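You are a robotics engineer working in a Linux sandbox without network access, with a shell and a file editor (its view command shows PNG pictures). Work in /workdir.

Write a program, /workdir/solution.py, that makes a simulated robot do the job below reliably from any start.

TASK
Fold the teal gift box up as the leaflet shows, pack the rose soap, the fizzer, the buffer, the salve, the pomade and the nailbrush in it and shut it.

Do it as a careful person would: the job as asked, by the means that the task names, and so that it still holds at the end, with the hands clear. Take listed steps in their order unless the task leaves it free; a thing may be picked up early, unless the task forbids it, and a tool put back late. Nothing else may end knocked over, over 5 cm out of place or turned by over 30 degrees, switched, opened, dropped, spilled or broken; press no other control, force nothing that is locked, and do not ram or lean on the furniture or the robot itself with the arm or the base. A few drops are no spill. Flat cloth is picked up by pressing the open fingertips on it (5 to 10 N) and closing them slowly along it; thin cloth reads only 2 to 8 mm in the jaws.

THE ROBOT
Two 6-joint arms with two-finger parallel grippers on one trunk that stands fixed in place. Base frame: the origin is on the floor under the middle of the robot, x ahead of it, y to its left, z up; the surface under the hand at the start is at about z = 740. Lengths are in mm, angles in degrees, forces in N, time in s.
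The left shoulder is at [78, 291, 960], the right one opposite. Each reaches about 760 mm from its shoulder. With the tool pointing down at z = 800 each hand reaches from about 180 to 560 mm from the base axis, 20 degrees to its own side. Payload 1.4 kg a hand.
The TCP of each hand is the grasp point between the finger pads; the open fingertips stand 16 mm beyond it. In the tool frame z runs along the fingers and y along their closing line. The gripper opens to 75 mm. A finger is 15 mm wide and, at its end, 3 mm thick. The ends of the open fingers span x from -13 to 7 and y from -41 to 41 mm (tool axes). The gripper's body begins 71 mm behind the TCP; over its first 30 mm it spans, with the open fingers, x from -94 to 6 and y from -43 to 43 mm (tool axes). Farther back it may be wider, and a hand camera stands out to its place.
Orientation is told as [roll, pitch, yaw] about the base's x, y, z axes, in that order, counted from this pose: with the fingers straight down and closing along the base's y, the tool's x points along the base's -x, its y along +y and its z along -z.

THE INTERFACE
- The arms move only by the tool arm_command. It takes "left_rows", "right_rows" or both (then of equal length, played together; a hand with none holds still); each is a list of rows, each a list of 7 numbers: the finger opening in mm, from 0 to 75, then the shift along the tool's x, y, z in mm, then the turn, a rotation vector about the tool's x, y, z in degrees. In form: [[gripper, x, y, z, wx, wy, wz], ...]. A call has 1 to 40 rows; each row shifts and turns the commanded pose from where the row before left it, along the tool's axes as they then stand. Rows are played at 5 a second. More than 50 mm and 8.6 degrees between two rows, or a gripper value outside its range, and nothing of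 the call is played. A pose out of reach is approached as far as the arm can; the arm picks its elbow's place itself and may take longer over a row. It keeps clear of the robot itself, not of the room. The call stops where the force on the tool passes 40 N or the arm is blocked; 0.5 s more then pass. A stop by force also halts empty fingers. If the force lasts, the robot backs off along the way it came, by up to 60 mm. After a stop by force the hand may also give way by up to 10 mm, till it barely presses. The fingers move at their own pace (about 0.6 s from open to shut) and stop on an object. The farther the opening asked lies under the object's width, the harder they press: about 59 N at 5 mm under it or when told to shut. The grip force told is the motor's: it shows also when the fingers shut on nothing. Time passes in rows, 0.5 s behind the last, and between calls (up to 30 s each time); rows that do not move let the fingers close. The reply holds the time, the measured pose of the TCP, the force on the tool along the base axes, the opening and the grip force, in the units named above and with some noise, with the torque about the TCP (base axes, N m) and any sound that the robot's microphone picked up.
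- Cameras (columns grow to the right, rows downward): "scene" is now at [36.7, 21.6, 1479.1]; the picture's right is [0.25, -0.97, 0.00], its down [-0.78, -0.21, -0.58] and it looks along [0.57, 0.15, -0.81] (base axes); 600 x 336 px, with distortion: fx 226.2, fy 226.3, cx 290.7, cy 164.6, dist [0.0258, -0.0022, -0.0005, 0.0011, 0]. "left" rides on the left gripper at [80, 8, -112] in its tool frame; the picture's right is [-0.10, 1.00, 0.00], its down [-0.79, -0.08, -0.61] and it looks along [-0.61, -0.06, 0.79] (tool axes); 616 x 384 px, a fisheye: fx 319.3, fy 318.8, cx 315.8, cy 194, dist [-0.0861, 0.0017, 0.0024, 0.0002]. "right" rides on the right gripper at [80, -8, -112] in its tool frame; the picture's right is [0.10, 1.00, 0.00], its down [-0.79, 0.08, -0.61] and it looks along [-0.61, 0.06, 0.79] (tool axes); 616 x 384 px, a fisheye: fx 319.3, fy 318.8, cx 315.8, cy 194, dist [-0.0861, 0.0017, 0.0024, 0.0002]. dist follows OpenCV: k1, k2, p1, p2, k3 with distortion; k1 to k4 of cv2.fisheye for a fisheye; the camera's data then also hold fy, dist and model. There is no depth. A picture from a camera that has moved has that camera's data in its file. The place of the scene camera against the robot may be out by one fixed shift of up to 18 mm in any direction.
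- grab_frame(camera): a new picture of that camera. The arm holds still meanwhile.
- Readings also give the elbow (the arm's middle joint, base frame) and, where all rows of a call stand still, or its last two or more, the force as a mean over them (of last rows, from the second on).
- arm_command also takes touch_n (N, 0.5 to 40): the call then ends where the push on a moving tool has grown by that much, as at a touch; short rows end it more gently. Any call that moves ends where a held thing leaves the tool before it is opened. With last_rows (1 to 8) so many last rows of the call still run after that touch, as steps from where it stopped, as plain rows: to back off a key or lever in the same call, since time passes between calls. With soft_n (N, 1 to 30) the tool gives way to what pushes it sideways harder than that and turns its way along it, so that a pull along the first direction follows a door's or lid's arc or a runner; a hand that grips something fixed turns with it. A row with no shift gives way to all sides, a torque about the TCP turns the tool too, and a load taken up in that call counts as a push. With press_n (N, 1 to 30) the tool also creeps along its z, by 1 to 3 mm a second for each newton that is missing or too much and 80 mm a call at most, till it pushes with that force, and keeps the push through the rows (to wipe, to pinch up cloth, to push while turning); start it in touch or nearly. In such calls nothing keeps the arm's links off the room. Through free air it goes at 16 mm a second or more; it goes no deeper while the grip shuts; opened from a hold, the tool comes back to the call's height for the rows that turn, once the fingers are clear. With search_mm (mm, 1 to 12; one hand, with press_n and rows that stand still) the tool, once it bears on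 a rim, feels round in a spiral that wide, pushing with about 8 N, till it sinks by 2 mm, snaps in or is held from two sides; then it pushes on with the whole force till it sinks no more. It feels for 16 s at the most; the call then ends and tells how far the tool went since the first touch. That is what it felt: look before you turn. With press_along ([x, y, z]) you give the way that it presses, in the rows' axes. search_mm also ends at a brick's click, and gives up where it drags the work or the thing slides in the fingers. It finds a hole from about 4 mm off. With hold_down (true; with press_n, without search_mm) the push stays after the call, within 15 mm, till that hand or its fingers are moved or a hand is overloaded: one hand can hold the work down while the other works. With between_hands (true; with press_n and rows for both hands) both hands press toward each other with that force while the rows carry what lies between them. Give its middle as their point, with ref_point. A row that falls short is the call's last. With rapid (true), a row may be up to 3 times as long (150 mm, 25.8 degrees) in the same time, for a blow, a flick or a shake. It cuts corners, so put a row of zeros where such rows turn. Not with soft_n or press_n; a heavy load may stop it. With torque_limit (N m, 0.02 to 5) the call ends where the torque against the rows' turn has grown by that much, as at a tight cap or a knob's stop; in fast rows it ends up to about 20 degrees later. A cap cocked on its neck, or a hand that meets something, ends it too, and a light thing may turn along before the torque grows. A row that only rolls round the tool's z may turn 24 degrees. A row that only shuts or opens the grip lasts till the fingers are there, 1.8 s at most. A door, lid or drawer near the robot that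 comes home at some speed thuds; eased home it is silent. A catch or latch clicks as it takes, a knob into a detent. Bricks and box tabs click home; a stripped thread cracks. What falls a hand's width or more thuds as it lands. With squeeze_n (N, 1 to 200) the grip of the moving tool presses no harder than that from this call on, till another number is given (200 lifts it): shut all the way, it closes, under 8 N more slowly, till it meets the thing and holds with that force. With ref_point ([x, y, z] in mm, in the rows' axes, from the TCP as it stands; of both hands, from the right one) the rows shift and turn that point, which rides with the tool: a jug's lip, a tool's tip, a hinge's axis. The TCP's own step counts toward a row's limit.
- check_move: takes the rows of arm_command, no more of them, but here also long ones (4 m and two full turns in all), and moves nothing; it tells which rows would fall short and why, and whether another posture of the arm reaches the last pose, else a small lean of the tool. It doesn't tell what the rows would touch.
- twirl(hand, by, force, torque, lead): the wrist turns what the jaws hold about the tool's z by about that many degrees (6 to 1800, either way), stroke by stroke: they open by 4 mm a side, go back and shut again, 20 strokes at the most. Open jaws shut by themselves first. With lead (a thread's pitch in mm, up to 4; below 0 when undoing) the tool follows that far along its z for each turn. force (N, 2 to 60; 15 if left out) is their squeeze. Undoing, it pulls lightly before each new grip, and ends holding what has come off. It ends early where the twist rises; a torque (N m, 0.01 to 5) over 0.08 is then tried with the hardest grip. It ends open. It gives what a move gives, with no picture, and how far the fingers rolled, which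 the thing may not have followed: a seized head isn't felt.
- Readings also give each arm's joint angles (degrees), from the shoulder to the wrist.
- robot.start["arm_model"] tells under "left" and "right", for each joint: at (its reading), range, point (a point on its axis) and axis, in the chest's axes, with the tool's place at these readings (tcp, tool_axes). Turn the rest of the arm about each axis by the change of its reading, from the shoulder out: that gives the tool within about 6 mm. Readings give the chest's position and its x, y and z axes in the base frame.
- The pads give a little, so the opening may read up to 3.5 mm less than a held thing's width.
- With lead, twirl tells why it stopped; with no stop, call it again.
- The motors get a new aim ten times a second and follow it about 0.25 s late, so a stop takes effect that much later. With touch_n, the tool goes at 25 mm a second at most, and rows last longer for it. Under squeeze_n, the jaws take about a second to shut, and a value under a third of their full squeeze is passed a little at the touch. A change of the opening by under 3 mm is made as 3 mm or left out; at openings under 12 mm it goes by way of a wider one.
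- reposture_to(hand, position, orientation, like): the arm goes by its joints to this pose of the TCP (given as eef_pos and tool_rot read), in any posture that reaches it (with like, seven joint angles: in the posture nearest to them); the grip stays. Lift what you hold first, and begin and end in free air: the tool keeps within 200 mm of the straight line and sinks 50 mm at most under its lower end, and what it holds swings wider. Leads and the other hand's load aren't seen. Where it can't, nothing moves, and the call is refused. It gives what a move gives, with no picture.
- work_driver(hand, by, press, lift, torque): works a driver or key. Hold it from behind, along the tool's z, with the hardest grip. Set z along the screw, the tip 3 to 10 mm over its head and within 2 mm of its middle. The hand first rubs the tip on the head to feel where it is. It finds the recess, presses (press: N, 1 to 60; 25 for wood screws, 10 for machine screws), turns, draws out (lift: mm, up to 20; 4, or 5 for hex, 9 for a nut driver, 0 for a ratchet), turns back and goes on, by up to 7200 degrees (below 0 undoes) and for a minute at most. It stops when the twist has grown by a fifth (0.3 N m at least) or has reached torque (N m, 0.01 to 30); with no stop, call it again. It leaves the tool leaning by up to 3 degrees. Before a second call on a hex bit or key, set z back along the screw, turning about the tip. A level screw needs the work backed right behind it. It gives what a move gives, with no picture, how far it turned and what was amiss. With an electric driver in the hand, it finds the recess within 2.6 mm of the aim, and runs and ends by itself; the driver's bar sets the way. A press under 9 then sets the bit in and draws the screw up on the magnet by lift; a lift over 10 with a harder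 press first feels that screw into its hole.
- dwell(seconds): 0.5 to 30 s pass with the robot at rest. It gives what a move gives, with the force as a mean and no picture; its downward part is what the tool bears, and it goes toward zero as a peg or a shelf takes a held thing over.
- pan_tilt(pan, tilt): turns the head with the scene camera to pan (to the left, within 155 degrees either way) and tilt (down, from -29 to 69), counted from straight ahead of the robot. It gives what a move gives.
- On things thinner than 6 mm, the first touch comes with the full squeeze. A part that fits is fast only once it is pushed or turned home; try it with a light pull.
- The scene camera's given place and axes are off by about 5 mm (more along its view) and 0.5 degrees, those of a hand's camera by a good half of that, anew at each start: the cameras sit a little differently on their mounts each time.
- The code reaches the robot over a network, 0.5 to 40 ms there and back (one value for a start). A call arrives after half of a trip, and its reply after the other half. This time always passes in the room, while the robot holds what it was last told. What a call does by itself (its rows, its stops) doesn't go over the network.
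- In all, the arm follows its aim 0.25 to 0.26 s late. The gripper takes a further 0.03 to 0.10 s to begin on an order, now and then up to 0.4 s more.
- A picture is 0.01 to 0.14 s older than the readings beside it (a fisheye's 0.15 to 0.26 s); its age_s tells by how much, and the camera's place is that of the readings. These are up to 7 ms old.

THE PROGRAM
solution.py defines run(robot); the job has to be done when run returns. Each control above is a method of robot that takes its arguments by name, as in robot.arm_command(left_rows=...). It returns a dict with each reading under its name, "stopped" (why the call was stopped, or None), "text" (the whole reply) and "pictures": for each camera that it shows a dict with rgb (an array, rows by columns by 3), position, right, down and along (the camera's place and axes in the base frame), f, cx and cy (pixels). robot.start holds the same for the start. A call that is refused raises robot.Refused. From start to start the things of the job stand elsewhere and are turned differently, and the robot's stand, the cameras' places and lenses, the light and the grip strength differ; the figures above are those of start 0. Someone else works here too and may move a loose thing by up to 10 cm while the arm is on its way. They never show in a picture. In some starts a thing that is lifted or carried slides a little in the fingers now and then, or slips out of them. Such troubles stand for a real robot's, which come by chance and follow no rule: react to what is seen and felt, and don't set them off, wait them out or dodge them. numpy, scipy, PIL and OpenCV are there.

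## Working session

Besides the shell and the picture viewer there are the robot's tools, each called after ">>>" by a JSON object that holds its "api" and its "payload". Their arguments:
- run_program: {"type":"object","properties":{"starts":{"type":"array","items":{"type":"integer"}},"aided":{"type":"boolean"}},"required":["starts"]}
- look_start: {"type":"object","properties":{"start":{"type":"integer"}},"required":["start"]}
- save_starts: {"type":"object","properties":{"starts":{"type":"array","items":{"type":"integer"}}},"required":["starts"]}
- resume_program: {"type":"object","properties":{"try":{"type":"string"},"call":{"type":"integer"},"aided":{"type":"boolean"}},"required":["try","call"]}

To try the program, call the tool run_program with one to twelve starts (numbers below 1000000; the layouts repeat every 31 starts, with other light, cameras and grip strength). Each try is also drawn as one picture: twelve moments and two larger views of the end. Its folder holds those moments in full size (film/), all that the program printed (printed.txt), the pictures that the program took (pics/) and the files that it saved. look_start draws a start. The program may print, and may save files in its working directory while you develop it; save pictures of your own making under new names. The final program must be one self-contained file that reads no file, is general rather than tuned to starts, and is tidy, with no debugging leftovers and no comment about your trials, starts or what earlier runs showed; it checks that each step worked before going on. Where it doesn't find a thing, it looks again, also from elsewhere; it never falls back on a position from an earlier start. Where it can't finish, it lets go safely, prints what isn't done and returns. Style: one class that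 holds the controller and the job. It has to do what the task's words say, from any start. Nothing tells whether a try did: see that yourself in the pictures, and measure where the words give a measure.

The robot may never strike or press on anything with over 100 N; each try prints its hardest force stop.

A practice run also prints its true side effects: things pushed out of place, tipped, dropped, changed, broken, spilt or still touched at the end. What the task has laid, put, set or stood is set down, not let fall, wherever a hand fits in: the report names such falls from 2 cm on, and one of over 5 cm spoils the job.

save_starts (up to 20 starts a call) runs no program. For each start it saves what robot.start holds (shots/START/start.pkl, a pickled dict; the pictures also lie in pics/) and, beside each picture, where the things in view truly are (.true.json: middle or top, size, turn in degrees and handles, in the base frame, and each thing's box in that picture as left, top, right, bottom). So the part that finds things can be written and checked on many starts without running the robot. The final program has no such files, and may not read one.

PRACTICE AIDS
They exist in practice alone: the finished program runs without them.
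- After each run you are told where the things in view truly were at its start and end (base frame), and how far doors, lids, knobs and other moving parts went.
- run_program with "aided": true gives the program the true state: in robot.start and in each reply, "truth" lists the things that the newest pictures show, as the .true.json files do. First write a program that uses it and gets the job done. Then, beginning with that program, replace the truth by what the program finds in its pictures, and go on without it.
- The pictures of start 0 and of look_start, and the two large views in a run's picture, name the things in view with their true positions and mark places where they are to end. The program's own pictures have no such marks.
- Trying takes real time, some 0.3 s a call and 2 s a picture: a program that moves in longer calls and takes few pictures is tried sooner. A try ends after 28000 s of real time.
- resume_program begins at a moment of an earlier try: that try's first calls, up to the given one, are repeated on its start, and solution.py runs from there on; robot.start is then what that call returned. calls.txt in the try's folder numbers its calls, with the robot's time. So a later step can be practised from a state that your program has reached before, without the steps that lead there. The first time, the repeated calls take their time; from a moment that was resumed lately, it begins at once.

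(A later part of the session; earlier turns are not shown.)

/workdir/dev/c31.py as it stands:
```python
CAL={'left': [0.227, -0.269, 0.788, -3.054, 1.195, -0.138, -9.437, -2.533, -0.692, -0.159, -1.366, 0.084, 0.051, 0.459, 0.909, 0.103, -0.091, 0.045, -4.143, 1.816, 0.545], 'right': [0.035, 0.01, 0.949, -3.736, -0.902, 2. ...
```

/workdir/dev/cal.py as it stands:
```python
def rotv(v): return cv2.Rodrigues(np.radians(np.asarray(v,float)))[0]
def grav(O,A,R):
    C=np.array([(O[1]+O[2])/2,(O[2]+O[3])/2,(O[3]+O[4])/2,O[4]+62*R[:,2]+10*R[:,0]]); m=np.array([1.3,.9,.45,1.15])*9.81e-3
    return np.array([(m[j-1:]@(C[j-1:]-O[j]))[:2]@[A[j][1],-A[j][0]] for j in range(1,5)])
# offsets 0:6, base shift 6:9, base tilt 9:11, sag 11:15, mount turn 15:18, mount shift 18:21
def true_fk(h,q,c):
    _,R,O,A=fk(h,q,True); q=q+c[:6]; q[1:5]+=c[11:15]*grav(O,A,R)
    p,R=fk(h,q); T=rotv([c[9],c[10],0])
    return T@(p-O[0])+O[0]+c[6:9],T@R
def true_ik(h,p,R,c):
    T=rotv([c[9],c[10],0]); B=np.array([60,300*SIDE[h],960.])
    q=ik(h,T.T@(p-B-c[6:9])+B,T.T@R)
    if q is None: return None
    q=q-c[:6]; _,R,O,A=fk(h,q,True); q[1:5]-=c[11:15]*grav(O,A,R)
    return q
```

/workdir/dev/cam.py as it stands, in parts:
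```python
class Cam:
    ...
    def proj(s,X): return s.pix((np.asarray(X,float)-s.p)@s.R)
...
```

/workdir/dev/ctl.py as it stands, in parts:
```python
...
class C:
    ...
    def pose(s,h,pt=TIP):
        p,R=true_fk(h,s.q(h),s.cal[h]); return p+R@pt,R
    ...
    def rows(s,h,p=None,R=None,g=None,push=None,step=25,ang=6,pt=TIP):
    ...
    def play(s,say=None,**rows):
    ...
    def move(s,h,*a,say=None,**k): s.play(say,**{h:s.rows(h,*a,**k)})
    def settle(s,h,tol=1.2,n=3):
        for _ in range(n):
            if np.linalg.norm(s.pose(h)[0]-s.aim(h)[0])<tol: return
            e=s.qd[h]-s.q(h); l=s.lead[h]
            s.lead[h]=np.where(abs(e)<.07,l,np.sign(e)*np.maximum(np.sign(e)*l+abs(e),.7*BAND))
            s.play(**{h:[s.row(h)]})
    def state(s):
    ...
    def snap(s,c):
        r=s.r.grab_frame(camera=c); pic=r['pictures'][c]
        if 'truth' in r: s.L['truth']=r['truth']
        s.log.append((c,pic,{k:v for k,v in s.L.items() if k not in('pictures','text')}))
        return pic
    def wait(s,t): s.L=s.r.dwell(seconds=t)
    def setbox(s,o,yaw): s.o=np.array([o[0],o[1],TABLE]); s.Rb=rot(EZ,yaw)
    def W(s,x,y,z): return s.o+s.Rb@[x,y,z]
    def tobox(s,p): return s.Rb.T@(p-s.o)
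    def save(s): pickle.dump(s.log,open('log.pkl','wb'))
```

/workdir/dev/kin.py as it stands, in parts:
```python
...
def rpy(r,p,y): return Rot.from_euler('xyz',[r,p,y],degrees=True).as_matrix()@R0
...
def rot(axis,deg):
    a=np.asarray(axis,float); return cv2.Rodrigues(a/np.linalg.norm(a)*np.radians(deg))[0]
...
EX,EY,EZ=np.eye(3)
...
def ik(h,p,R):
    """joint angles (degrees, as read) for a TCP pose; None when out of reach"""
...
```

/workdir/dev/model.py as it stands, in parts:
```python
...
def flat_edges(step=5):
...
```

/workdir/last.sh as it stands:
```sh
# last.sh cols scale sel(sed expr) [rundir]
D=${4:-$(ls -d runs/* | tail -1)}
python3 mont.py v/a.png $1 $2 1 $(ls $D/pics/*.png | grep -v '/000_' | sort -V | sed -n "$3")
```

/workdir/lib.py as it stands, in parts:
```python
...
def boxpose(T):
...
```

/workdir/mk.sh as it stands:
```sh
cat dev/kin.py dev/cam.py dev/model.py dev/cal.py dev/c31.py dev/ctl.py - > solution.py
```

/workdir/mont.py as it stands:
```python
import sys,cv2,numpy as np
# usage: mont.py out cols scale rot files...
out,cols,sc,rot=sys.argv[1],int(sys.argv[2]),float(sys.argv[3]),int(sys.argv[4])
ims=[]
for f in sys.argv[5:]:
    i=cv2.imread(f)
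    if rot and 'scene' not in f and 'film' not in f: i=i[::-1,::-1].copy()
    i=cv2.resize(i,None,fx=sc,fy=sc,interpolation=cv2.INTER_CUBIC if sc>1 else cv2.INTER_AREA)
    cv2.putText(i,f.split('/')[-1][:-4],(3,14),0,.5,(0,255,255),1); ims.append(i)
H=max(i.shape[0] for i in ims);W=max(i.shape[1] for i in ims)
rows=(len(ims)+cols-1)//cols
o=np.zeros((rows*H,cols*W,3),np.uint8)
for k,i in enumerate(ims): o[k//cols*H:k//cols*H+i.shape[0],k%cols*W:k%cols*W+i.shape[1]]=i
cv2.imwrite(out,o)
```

>>> {"api": "run_program", "payload": {"starts": [31], "aided": true}}

```text
start 31: the program ran to its end; ended at 45 s after 23 calls; force stops 0; side effects: gift is still touched; picture: runs/009_start31/film.png
truly, at the start (base frame, mm): teal gift box middle [359.0, 27.0, 741.0], turned -3.0 degrees; rose soap middle [613.0, -288.0, 750.0], turned -164.0 degrees; teal gift box inside top [359.0, 28.0, 743.0], turned -3.0 degrees; fizzer middle [375.0, -283.0, 750.0], turned 110.0 degrees; buffer middle [538.0, 491.0, 750.0], turned -153.0 degrees; salve middle [450.0, -396.0, 749.0], turned -7.0 degrees; pomade middle [365.0, 473.0, 749.0], turned -169.0 degrees; nailbrush middle [549.0, 362.0, 750.0], turned -120.0 degrees; teal gift box lid flap middle [375.0, 330.0, 741.0], turned to 0.0 degrees (shut 90.0, open 0.0); teal gift box left lid wing middle [260.0, 243.0, 741.0], turned to 0.0 degrees (shut 90.0, open 0.0); teal gift box lid middle [370.0, 234.0, 741.0], turned to 0.0 degrees (shut 90.0, open 0.0); teal gift box inner wall middle [351.0, -135.0, 741.0], turned to -0.0 degrees (shut 90.0, open 0.0); teal gift box wall top middle [352.0, -107.0, 741.0], turned to -0.0 degrees (shut 90.0, open 0.0); teal gift box left back ear middle [244.0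, 139.0, 741.0], turned to 0.0 degrees (shut 90.0, open 0.0); teal gift box right lid wing middle [481.0, 231.0, 741.0], turned to 0.0 degrees (shut 90.0, open 0.0); teal gift box front wall middle [354.0, -79.0, 741.0], turned to -0.0 degrees (shut 90.0, open 0.0)
truly, at the end (base frame, mm): teal gift box middle [361.0, 25.0, 741.0], turned -3.0 degrees; rose soap middle [613.0, -288.0, 750.0], turned -164.0 degrees; teal gift box inside top [361.0, 27.0, 743.0], turned -3.0 degrees; fizzer middle [375.0, -283.0, 750.0], turned 110.0 degrees; teal gift box back wall middle [367.0, 131.0, 741.0], turned to 0.0 degrees (shut 90.0, open 0.0); teal gift box right front ear middle [476.0, -89.0, 742.0], turned to 0.0 degrees (shut 90.0, open 0.0); teal gift box right side middle [482.0, 19.0, 742.0], turned to 0.1 degrees (shut 90.0, open 0.0); teal gift box left back ear middle [246.0, 138.0, 742.0], turned to 0.0 degrees (shut 90.0, open 0.0); teal gift box lid middle [372.0, 232.0, 742.0], turned to -0.0 degrees (shut 90.0, open 0.0); teal gift box left side middle [240.0, 32.0, 742.0], turned to 0.0 degrees (shut 90.0, open 0.0); teal gift box right back ear middle [487.0, 124.0, 742.0], turned to 0.0 degrees (shut 90.0, open 0.0); teal gift box left lid wing middle [262.0, 242.0, 741.0], turned to 0.0 degrees (shut 90.0, open 0.0); teal gift box front wall middle [355.0, -81.0, 742.0], turned to -0.0 degrees (shut 90.0, open 0.0); teal gift box right lid wing middle [483.0, 229.0, 742.0], turned to -0.0 degrees (shut 90.0, open 0.0); teal gift box wall top middle [353.0, -109.0, 742.0], turned to -0.0 degrees (shut 90.0, open 0.0); teal gift box inner wall middle [352.0, -136.0, 742.0], turned to 0.0 degrees (shut 90.0, open 0.0)
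truly, parts that move: teal gift box lid flap turns from 90 (shut) to 0 (open) degrees: 0 at the start, 0 to 0 on the way, 0 at the end; teal gift box left lid wing turns from 90 (shut) to 0 (open) degrees: 0 at the start, 0 to 0 on the way, 0 at the end; teal gift box lid turns from 90 (shut) to 0 (open) degrees: 0 at the start, 0 to 0 on the way, -0 at the end; teal gift box inner wall turns from 90 (shut) to 0 (open) degrees: -0 at the start, -0 to -0 on the way, 0 at the end; teal gift box wall top turns from 90 (shut) to 0 (open) degrees: -0 at the start, -0 to -0 on the way, -0 at the end; teal gift box left back ear turns from 90 (shut) to 0 (open) degrees: 0 at the start, 0 to 0 on the way, 0 at the end; teal gift box right lid wing turns from 90 (shut) to 0 (open) degrees: 0 at the start, 0 to 0 on the way, -0 at the end; teal gift box front wall turns from 90 (shut) to 0 (open) degrees: -0 at the start, -0 to -0 on the way, -0 at the end
   down [152.9 -55.2   4.8] [ 0.9 -0.8  5.7] box=360,26,741 y-3 t0
   press [150.7 -54.8   3. ] [10.8  2.2  3.4] 
   arc5 [141.3 -52.4   3. ] [7.5 1.8 0.4] 
   arc10 [141.3 -52.4   3. ] [7.9 1.  1.3] 
   arc20 [141.1 -52.5   3.9] [ 8.6  1.7 -0.6] right side=1
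   arc30 [117.5 -53.4   6. ] [ 9.8  4.6 -2.6] right side=0
   arc40 [111.1 -54.6  11.9] [ 7.2  2.5 -1. ] 
   arc50 [106.6 -56.2  15.3] [ 6.3  2.1 -1.6] 
   arc60 [102.4 -58.1  19.9] [ 6.7  3.  -1.1] 
   off [153.8 -54.5  51.1] [-7.6 -3.1 -0.2] 
   wait [154.2 -54.3  51. ] [-4.2 -1.6  0.2] 
   wait [154.2 -54.3  51. ] [-5.6 -1.5  0. ] box=361,25,741 y-3 t0
   wait [154.2 -54.3  51. ] [-4.7 -2.   0.6]
```

```bash
cd /workdir && sh last.sh 2 1 '1,2p'
```

```text
(no output)
```

View /workdir/v/a.png

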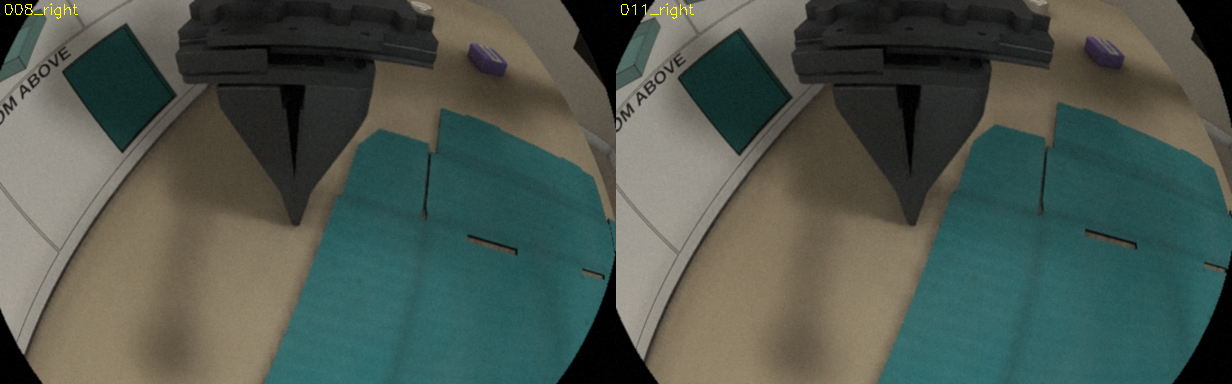

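```bash
cd /workdir && sh mk.sh <<'E'
def run(robot):
    c=C(robot,CAL); c.setbox((359.3,26.8),-3.0); Rb=c.Rb
    c.move('left',c.W(-10,70,60),Rb@rpy(0,-25,-70),g=0)
    c.move('left',c.W(-10,70,8),step=8); c.settle('left'); c.move('left',c.W(-10,70,3),step=2); c.tell('left','on'); c.move('left',push=(0,0,-20)); c.tell('left','pressed')
    h='right'; pt=np.array([0,-3,16.]); Y=-55
    def tell(w): print('  ',w,c.tobox(c.pose(h,pt)[0]),Rb.T@c.L[h+'_force'],c.state())
    def arc(a,r,t): a=np.radians(a); return c.W(96.5+r*np.cos(a)+t*np.sin(a),Y,z0+1.5+r*np.sin(a)-t*np.cos(a))
    R=Rb@rpy(0,0,-86)
    c.move(h,c.W(153,Y,50),R,g=0,pt=pt)
    c.move(h,c.W(153,Y,12),step=8,pt=pt); c.settle(h); c.wait(.5); c.snap(h); tell('above')
    for z in (8,5,2,-1,-4): c.move(h,c.W(153,Y,z),step=3,pt=pt); tell('down%d'%z)
    c.snap(h)
    z0=c.tobox(c.pose(h,pt)[0])[2]
    c.move(h,c.W(153,Y,z0),pt=pt)
    c.play(right=c.rows(h,c.W(146,Y,z0),push=(-1,0,0),step=3,pt=pt)+c.rows(h,push=(-5,0,-1))); tell('press'); c.snap(h)
    c.move(h,push=(-10,0,-1)); tell('press10'); c.snap(h)
    z0=c.tobox(c.pose(h,pt)[0])[2]
    for a in (5,10,15,20,25,30,40,50,60,70):
        u=np.array([np.cos(np.radians(a)),0,np.sin(np.radians(a))])
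        b=np.arctan2(c.tobox(c.pose(h,pt)[0])[2]-z0,c.tobox(c.pose(h,pt)[0])[0]-92); u=np.array([np.cos(b),0,np.sin(b)])
        c.move(h,arc(a,48,1.5),push=-10*Rb@u,step=2,pt=pt); tell('arc%d'%a)
    c.snap('left');c.snap(h)
    c.move(h,c.W(155,Y,50),push=(0,0,0),step=8,pt=pt); tell('off')
    for i in range(3): c.wait(5); tell('wait')
    c.snap(h); c.save()
E
python3 mock.py
```

```text
call 26 {'right table': 23} c.move(h,arc(a,48,1.5),push=-10*Rb@u,step=2,pt=pt); tell('arc%d'%a)
call 33 {'right q': array([ 26.,  59.,  56.,  60.,  91., 115.])} c.move(h,arc(a,48,1.5),push=-10*Rb@u,step=2,pt=pt); tell('arc%d'%a)
call 34 {'right q': array([ 27.,  61.,  60.,  61.,  90., 114.])} c.move(h,arc(a,48,1.5),push=-10*Rb@u,step=2,pt=pt); tell('arc%d'%a)
call 35 {'right q': array([ 26.,  59.,  64.,  57.,  96., 117.])} c.move(h,arc(a,48,1.5),push=-10*Rb@u,step=2,pt=pt); tell('arc%d'%a)
call 38 {'right q': array([ 25.,  63.,  54.,  65.,  94., 114.])} c.move(h,c.W(155,Y,50),push=(0,0,0),step=8,pt=pt); tell('off')
calls 42
```

>>> {"api": "run_program", "payload": {"starts": [31], "aided": true}}

```text
start 31: the program ran to its end; ended at 58 s after 39 calls; force stops 0; side effects: gift is still touched; picture: runs/010_start31/film.png
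truly, at the start (base frame, mm): teal gift box middle [359.0, 27.0, 741.0], turned -3.0 degrees; rose soap middle [613.0, -288.0, 750.0], turned -164.0 degrees; teal gift box inside top [359.0, 28.0, 743.0], turned -3.0 degrees; fizzer middle [375.0, -283.0, 750.0], turned 110.0 degrees; buffer middle [538.0, 491.0, 750.0], turned -153.0 degrees; salve middle [450.0, -396.0, 749.0], turned -7.0 degrees; pomade middle [365.0, 473.0, 749.0], turned -169.0 degrees; nailbrush middle [549.0, 362.0, 750.0], turned -120.0 degrees; teal gift box lid flap middle [375.0, 330.0, 741.0], turned to 0.0 degrees (shut 90.0, open 0.0); teal gift box left lid wing middle [260.0, 243.0, 741.0], turned to 0.0 degrees (shut 90.0, open 0.0); teal gift box lid middle [370.0, 234.0, 741.0], turned to 0.0 degrees (shut 90.0, open 0.0); teal gift box inner wall middle [351.0, -135.0, 741.0], turned to -0.0 degrees (shut 90.0, open 0.0); teal gift box wall top middle [352.0, -107.0, 741.0], turned to -0.0 degrees (shut 90.0, open 0.0); teal gift box left back ear middle [244.0, 139.0, 741.0], turned to 0.0 degrees (shut 90.0, open 0.0); teal gift box right lid wing middle [481.0, 231.0, 741.0], turned to 0.0 degrees (shut 90.0, open 0.0); teal gift box front wall middle [354.0, -79.0, 741.0], turned to -0.0 degrees (shut 90.0, open 0.0)
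truly, at the end (base frame, mm): teal gift box middle [360.0, 26.0, 741.0], turned -3.0 degrees; rose soap middle [613.0, -288.0, 750.0], turned -164.0 degrees; teal gift box inside top [360.0, 27.0, 743.0], turned -3.0 degrees; fizzer middle [375.0, -283.0, 750.0], turned 110.0 degrees; teal gift box back wall middle [366.0, 132.0, 741.0], turned to 0.0 degrees (shut 90.0, open 0.0); teal gift box right front ear middle [475.0, -88.0, 742.0], turned to 0.0 degrees (shut 90.0, open 0.0); teal gift box right side middle [481.0, 19.0, 742.0], turned to 0.0 degrees (shut 90.0, open 0.0); teal gift box left back ear middle [246.0, 138.0, 742.0], turned to 0.0 degrees (shut 90.0, open 0.0); teal gift box lid middle [372.0, 233.0, 742.0], turned to -0.0 degrees (shut 90.0, open 0.0); teal gift box right back ear middle [487.0, 124.0, 742.0], turned to 0.0 degrees (shut 90.0, open 0.0); teal gift box left side middle [239.0, 33.0, 742.0], turned to 0.0 degrees (shut 90.0, open 0.0); teal gift box left lid wing middle [262.0, 242.0, 741.0], turned to 0.0 degrees (shut 90.0, open 0.0); teal gift box front wall middle [354.0, -80.0, 742.0], turned to -0.0 degrees (shut 90.0, open 0.0); teal gift box right lid wing middle [483.0, 229.0, 742.0], turned to -0.0 degrees (shut 90.0, open 0.0); teal gift box wall top middle [353.0, -108.0, 742.0], turned to 0.0 degrees (shut 90.0, open 0.0); teal gift box inner wall middle [351.0, -136.0, 742.0], turned to 0.0 degrees (shut 90.0, open 0.0)
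truly, parts that move: teal gift box lid flap turns from 90 (shut) to 0 (open) degrees: 0 at the start, 0 to 0 on the way, 0 at the end; teal gift box left lid wing turns from 90 (shut) to 0 (open) degrees: 0 at the start, 0 to 0 on the way, 0 at the end; teal gift box lid turns from 90 (shut) to 0 (open) degrees: 0 at the start, 0 to 0 on the way, -0 at the end; teal gift box inner wall turns from 90 (shut) to 0 (open) degrees: -0 at the start, -0 to -0 on the way, 0 at the end; teal gift box wall top turns from 90 (shut) to 0 (open) degrees: -0 at the start, -0 to -0 on the way, 0 at the end; teal gift box left back ear turns from 90 (shut) to 0 (open) degrees: 0 at the start, 0 to 0 on the way, 0 at the end; teal gift box right lid wing turns from 90 (shut) to 0 (open) degrees: 0 at the start, 0 to 0 on the way, -0 at the end; teal gift box front wall turns from 90 (shut) to 0 (open) degrees: -0 at the start, -0 to -0 on the way, -0 at the end
9 on l tip [-6.1 68.6  5.6] err [ 4.  -1.5  2.6] F [-0.8 -1.1  1.2] box=359,27,741 y-3 t0
11 pressed l tip [-6.7 70.4  3.8] err [3.5 0.3 0.9] F [-4.   1.4 23.8] 
   above [152.  -54.5  11.6] [-3.  -1.8  1.2] box=360,26,741 y-3 t0
   down8 [152.3 -54.1   6.8] [1.2 0.9 2.3] 
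   down5 [152.5 -53.9   5.4] [4.4 2.  1.6] 
   down2 [152.7 -53.6   2.9] [ 2.4 -0.2  3.5] 
   down-1 [152.6 -53.9   2.5] [-1.8 -1.4  3.6] 
   down-4 [152.7 -54.    2.5] [2.8 0.2 5.6] 
   press [142.2 -53.8   1.3] [ 2.2 -2.7  2.7] 
   press10 [141.  -53.4   1. ] [12.  -0.3  2.6] 
   arc5 [140.8 -53.    1.2] [ 6.4 -2.5  1.2] 
   arc10 [140.8 -53.2   1.3] [ 9.5 -2.2 -0.1] 
   arc15 [141.  -53.4   1.3] [10.6 -0.9 -1.9] 
   arc20 [140.8 -53.7   2.8] [ 9.6 -0.1 -2.3] right side=2
   arc25 [ 93.9 -41.1   7.4] [-3.9 -2.5  0.8] right side=1
   arc30 [ 99.  -49.3   3.2] [0.4 2.8 3.3] right side=0
   arc40 [ 86.6 -48.6   4.5] [-1.3 -0.6 -0.1] 
   arc50 [149.3 -72.3  25.8] [-5.8 -2.5 -1. ] 
   arc60 [ 77.6 -48.6  17. ] [ 1.3 -0.  -0.6] 
   arc70 [127.8 -71.5  26.4] [ 2.8  1.9 -0.6] 
   off [154.5 -55.   49.8] [-9.1 -5.   0.2] 
   wait [154.9 -54.8  50.5] [-7.7 -2.8  0.5] 
   wait [154.8 -54.9  50.2] [-8.6 -2.9 -0.6] 
   wait [154.8 -54.9  50.2] [-8.2 -4.4 -0.6]
```

```bash
cd /workdir && cat > flatfit.py <<'E'
from lib import *
from scipy.optimize import least_squares
exec(open('dev/c31.py').read())
P,N,I=flat_edges()
def match(c,T,V,rad,Pw,Nw):
    uv=c.proj(Pw); t=c.proj(Pw+np.cross(EZ,Nw))-uv; t/=np.linalg.norm(t,axis=1)[:,None]; n=np.column_stack([t[:,1],-t[:,0]]); n*=np.sign(((c.proj(Pw+Nw)-uv)*n).sum(1))[:,None]
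    k=np.arange(-rad-4,rad+4.1,.5); G=(uv[:,None]+n[:,None]*k[:,None]).astype(np.float32)
    a=cv2.remap(T,G[...,0],G[...,1],1); v=cv2.remap(V,G[...,0],G[...,1],1)
    g=a[:,6:-10]-a[:,10:-6]; g=g*(v[:,16:]>.99)*(v[:,:-16]>.99)*(a[:,16:]<0)*(a[:,:-16]>15)
    j=g.argmax(1); ok=g.max(1)>12; r=np.arange(len(j))
    w=a[r[:,None],j[:,None]+np.arange(17)]; d=-np.diff(w,axis=1); d=np.maximum(d-.3*d.max(1)[:,None],0)+1e-9
    off=k[j]+(d*(np.arange(16)+.5)).sum(1)/d.sum(1)*.5
    return ok,uv+n*off[:,None],n
def fitpic(h,pic,L,o,yaw):
    Rb=rot(EZ,yaw); Pw=P@Rb.T+o; Nw=N@Rb.T; cal=np.array(CAL[h])
    c=Cam(pic); f=c.rgb.astype(np.float32); T=(f[...,1]+f[...,2])/2-f[...,0]; V=cv2.erode(((f.max(2)>60)|(T>15)).astype(np.float32),np.ones((3,3)))
    p=np.array(L[h+'_eef_pos']);R=rpy(*L[h+'_tool_rot']); cp=R.T@(c.p-p)+cal[18:21]; cR=rotv(cal[15:18])@R.T@c.R
    p,R=true_fk(h,ik(h,p,R),cal); tip=p+16*R[:,2]; x=np.zeros(6)
    def setp(x): Rr=rotv(x[:3])@R; c.R=Rr@cR; c.p=tip+x[3:]+Rr@(cp-[0,0,16])
    for rad in (20,12,6,3,3):
        setp(x); ok,m,n=match(c,T,V,rad,Pw,Nw)
        def r(x): setp(x); return np.r_[((c.proj(Pw[ok])-m[ok])*n[ok]).sum(1),x*.01*rad]
        s=least_squares(r,x,loss='cauchy',f_scale=rad/6); x=s.x
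    return Rb.T@(tip-o),x,ok.sum(),np.median(abs(s.fun))
if __name__=='__main__':
    import sys
    for h,pic,L in pickle.load(open(sys.argv[1]+'/log.pkl','rb')):
        if h=='scene': continue
        o,yaw=boxpose({t['name']:t for t in L['truth']}); print(h,o,*fitpic(h,pic,L,o,yaw),L[h+'_force'])
E
python3 flatfit.py runs/010_start31
python3 - <<'E'
from lib import *
log=pickle.load(open('runs/010_start31/log.pkl','rb'))
cv2.imwrite('v/a.png',np.hstack([cv2.resize((255*(log[i][1]['rgb'][::-1,::-1,::-1][185:255,260:340]/255)**.6).astype(np.uint8),None,fx=5,fy=5,interpolation=cv2.INTER_CUBIC) for i in (1,2,3)]))
E
```

```text
right [359.8  26.5 740. ] [154.2 -54.1  11.1] [ 0.4  0.1 -0.4  2.9 -4.1 -1. ] 95 0.12268725060443578 [-3.1, -1.6, 1.2]
right [359.9  26.3 740. ] [155.1 -53.    2.5] [ 0.5  0.1 -0.3  2.8 -3.8 -0.6] 91 0.11576585824553143 [2.8, 0.1, 5.6]
right [359.9  26.1 740. ] [144.5 -52.7   0.9] [ 0.4 -0.5 -0.3  2.8 -3.1  0.7] 84 0.14138641824456336 [2.1, -2.8, 2.7]
right [359.9  26.1 740. ] [143.5 -52.2   1.1] [ 0.2 -0.6 -0.5  3.8 -3.1  1.2] 83 0.14346177071857014 [12.0, -0.9, 2.6]
left [360.1  26.  740. ] [-7.2 70.4  3.8] [-0.7 -0.1 -0.  -0.  -2.7  1.7] 135 0.08743502336744575 [-3.0, 0.9, 22.6]
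right [360.1  26.  740. ] [130.2 -70.2  26.5] [ 0.2 -0.1  0.5 -2.7  1.   1.2] 95 0.12385252454264235 [2.9, 1.8, -0.6]
right [360.2  25.8 740. ] [157.1 -53.   50.2] [ 0.5  0.1 -0.2  3.6 -2.4 -2.2] 111 0.16608275721270405 [-8.4, -4.0, -0.6]
```

View /workdir/v/a.png

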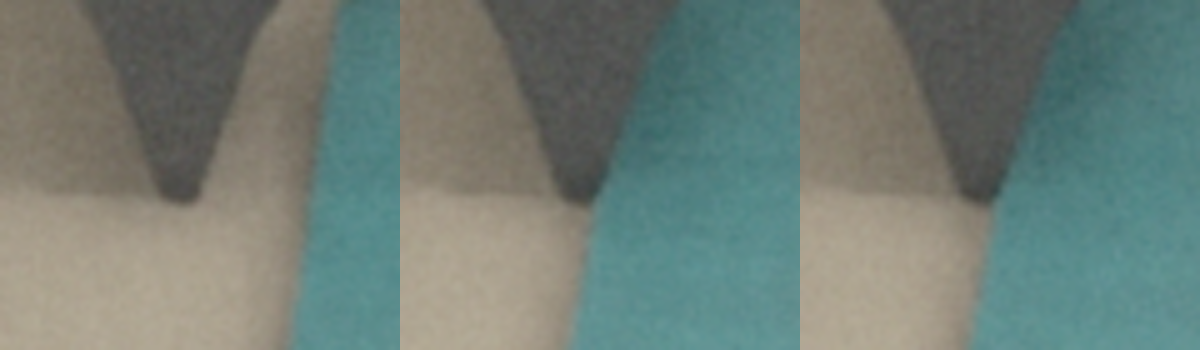

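```bash
cd /workdir && ls && cat mk.sh && cat dev/kin.py dev/cam.py dev/model.py
```

```text
cal31.pkl
calb0.pkl
calb13.pkl
calb31.pkl
calb4.pkl
dev
flatfit.py
last.sh
lib.py
log.pkl
mk.sh
mock.py
mont.py
pics
runs
shots
solution.py
start0
t1.py
t2.py
t2b.py
t3.py
t3b.py
t4.py
v
cat dev/kin.py dev/cam.py dev/model.py dev/cal.py dev/c31.py dev/ctl.py - > solution.py
import numpy as np, cv2, pickle
from scipy.spatial.transform import Rotation as Rot
np.set_printoptions(precision=1,suppress=True,linewidth=200)
R0=np.diag([-1.,1.,-1.])
HANDS=('left','right')
SIDE={'left':1.,'right':-1.}
def rpy(r,p,y): return Rot.from_euler('xyz',[r,p,y],degrees=True).as_matrix()@R0
def to_rpy(R): return Rot.from_matrix(R@R0).as_euler('xyz',degrees=True)
def rot(axis,deg):
    a=np.asarray(axis,float); return cv2.Rodrigues(a/np.linalg.norm(a)*np.radians(deg))[0]
def unit(v): v=np.asarray(v,float); return v/np.linalg.norm(v)
EX,EY,EZ=np.eye(3)
LO=np.array([-148,-88,2,-88,2,-118.]);HI=np.array([148,118,175,88,178,118.])
def ik(h,p,R):
    """joint angles (degrees, as read) for a TCP pose; None when out of reach"""
    s=SIDE[h]; z=R[:,2]; x=R[:,0]
    W=p-166.2*z-44.0*x-np.array([60,300*s,960.])
    az=np.arctan2(W[1],W[0]); u=np.array([np.cos(az),np.sin(az),0]); n=np.array([-u[1],u[0],0])
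    pit=np.arctan2(z@u,z[2])%(2*np.pi)
    d=u*np.sin(pit)+EZ*np.cos(pit)
    J=W-73.9*d; r=J@u-20; zz=J[2]; D=np.hypot(r,zz)
    c=(D*D-264**2-252.2**2)/(2*264*252.2)
    if abs(c)>1: return None
    e=np.arccos(c); q2=np.arctan2(r,zz)-np.arctan2(252.2*np.sin(e),264+252.2*c)
    q3=e+np.radians(13.76); q4=pit-q2-q3
    q5=np.pi/2+s*np.arcsin(np.clip(z@n,-1,1))
    x0=np.cross(n,d); y0=np.cross(z,x0)
    q6=-s*np.arctan2(x@y0,x@x0)
    return np.degrees([-s*az,q2,q3,q4,q5,q6])
def fk(h,q,frames=False):
    s=SIDE[h]; q=np.radians(q); az=-s*q[0]
    u=np.array([np.cos(az),np.sin(az),0]); n=np.array([-u[1],u[0],0])
    dr=lambda a:u*np.sin(a)+EZ*np.cos(a)
    B=np.array([60,300*s,960.]); S=B+20*u; E=S+264*dr(q[1]); J=E+252.2*dr(q[1]+q[2]-np.radians(13.76))
    d=dr(q[1]+q[2]+q[3]); W=J+73.9*d
    b=s*(q[4]-np.pi/2); z=d*np.cos(b)+n*np.sin(b)
    x0=np.cross(n,d); y0=np.cross(z,x0); x=x0*np.cos(q[5])-s*y0*np.sin(q[5])
    R=np.column_stack([x,np.cross(z,x),z]); p=W+166.2*z+44*x
    if frames: return p,R,np.array([B,S,E,J,W,W]),np.array([-s*EZ,n,n,n,-s*x0,-s*z])
    return p,R
def margin(h,p,R):
    q=ik(h,np.asarray(p,float),R)
    if q is None: return -99
    lo=LO.copy(); lo[2]=22
    return min((q-lo).min(),(HI-q).min())
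class Cam:
    def __init__(s,pic):
        s.rgb=pic['rgb']; s.p=np.array(pic['position'],float)
        M=np.column_stack([pic['right'],pic['down'],pic['along']]); u,_,v=np.linalg.svd(M); s.R=u@v
        s.f=np.array([pic['f'],pic.get('fy',pic['f'])]); s.c=np.array([pic['cx'],pic['cy']]); s.k=np.array(pic.get('dist',[0]*5),float); s.fish=pic.get('model')=='fisheye'
    def pix(s,X):
        X=np.asarray(X,float); k=s.k
        if s.fish:
            r=np.hypot(X[...,0],X[...,1])+1e-9; t=np.minimum(np.arctan2(r,X[...,2]),1.5); t2=t*t
            d=X[...,:2]*(t*(1+t2*(k[0]+t2*(k[1]+t2*(k[2]+t2*k[3]))))/r)[...,None]
        else:
            z=np.maximum(X[...,2],1); x=X[...,0]/z; y=X[...,1]/z; r2=np.minimum(x*x+y*y,4); g=1+r2*(k[0]+r2*(k[1]+r2*k[4]))
            d=np.stack([x*g+2*k[2]*x*y+k[3]*(r2+2*x*x),y*g+k[2]*(r2+2*y*y)+2*k[3]*x*y],-1)
        return d*s.f+s.c
    def proj(s,X): return s.pix((np.asarray(X,float)-s.p)@s.R)
    def rayc(s,uv):
        uv=np.asarray(uv,float).reshape(-1,1,2); K=np.array([[s.f[0],0,s.c[0]],[0,s.f[1],s.c[1]],[0,0,1]])
        n=(cv2.fisheye.undistortPoints(uv,K,s.k[:4]) if s.fish else cv2.undistortPointsIter(uv,K,s.k,None,None,(3,30,1e-6))).reshape(-1,2)
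        return np.column_stack([n,np.ones(len(n))])
    def onplane(s,uv,z):
        d=s.rayc(uv)@s.R.T; return s.p+d*((z-s.p[2])/d[:,2])[:,None]
    def sample(s,X,img=None):
        uv=s.proj(X).astype(np.float32); return cv2.remap(s.rgb if img is None else img,uv[...,0],uv[...,1],cv2.INTER_LINEAR)
def _panels():
    mir=lambda P:[(-x,y) for x,y in P[::-1]]
    sym=lambda P:P+mir(P)
    # name: parent, point on the crease, crease axis, outline (counter-clockwise, flat)
    M={'base':(None,None,None,sym([(96.5,-81.6),(96.5,81.6)])),
       'front':('base',(0,-81.6),(-1,0),sym([(96.5,-130.7),(96.5,-81.6)])),
       'rim':('front',(0,-130.7),(-1,0),sym([(94,-137.3),(94,-130.7)])),
       'inner':('rim',(0,-137.3),(-1,0),sym([(91,-183.3),(94,-137.3)])),
       'back':('base',(0,81.6),(1,0),sym([(95.5,81.6),(95.5,130.6)])),
       'lid':('back',(0,130.6),(1,0),sym([(92,130.6),(92,283.7)])),
       'flap':('lid',(0,283.7),(1,0),sym([(87,283.7),(75,324.7)]))}
    for n,s in (('L',-1),('R',1)):
        f=(lambda P:P) if s>0 else mir
        M['side'+n]=('base',(96.5*s,0),(0,-s),f([(96.5,-78),(145.6,-78),(145.6,78),(96.5,78)]))
        M['fear'+n]=('side'+n,(121*s,-78),(-1,0),f([(98.5,-78),(98.5,-137.5),(133,-137.5),(144,-119),(144,-78)]))
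        M['bear'+n]=('side'+n,(121*s,78),(1,0),f([(98.5,78),(144,78),(144,117),(133,134.5),(98.5,134.5)]))
        M['wing'+n]=('lid',(92*s,207),(0,-s),f([(92,137.5),(100,139.5),(108,144),(117.5,154.5),(133,181),(133,261),(92,276.5)]))
    return M
PANELS=_panels()
NAMES=list(PANELS)
def frames(ang):
    """4x4 of each panel, from flat coordinates to the box frame"""
    F={}
    for n,(par,pv,ax,_) in PANELS.items():
        T=np.eye(4)
        if par:
            R=rot((*ax,0),ang.get(n,0)); c=np.array([*pv,1.5]); T[:3,:3]=R; T[:3,3]=c-R@c; T=F[par]@T
        F[n]=T
    return F
def tf(T,X): return np.asarray(X,float)@T[:3,:3].T+T[:3,3]
def flat_edges(step=5):
    P=[];N=[];I=[]
    polys=[np.array(v[3],np.float32) for v in PANELS.values()]
    for n,poly in zip(NAMES,polys):
        for k,(a,b) in enumerate(zip(poly,np.roll(poly,-1,0))):
            L=np.linalg.norm(b-a); d=(b-a)/L; o=np.array([d[1],-d[0]])
            for t in np.linspace(3,L-3,max(1,int(L/step))):
                p=a+d*t
                if all(cv2.pointPolygonTest(q,tuple(map(float,p+o*e)),False)<0 for q in polys for e in (1,8)):
                    P.append([*p,3]);N.append([*o,0]);I.append((n,k))
    return np.array(P),np.array(N),I
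```

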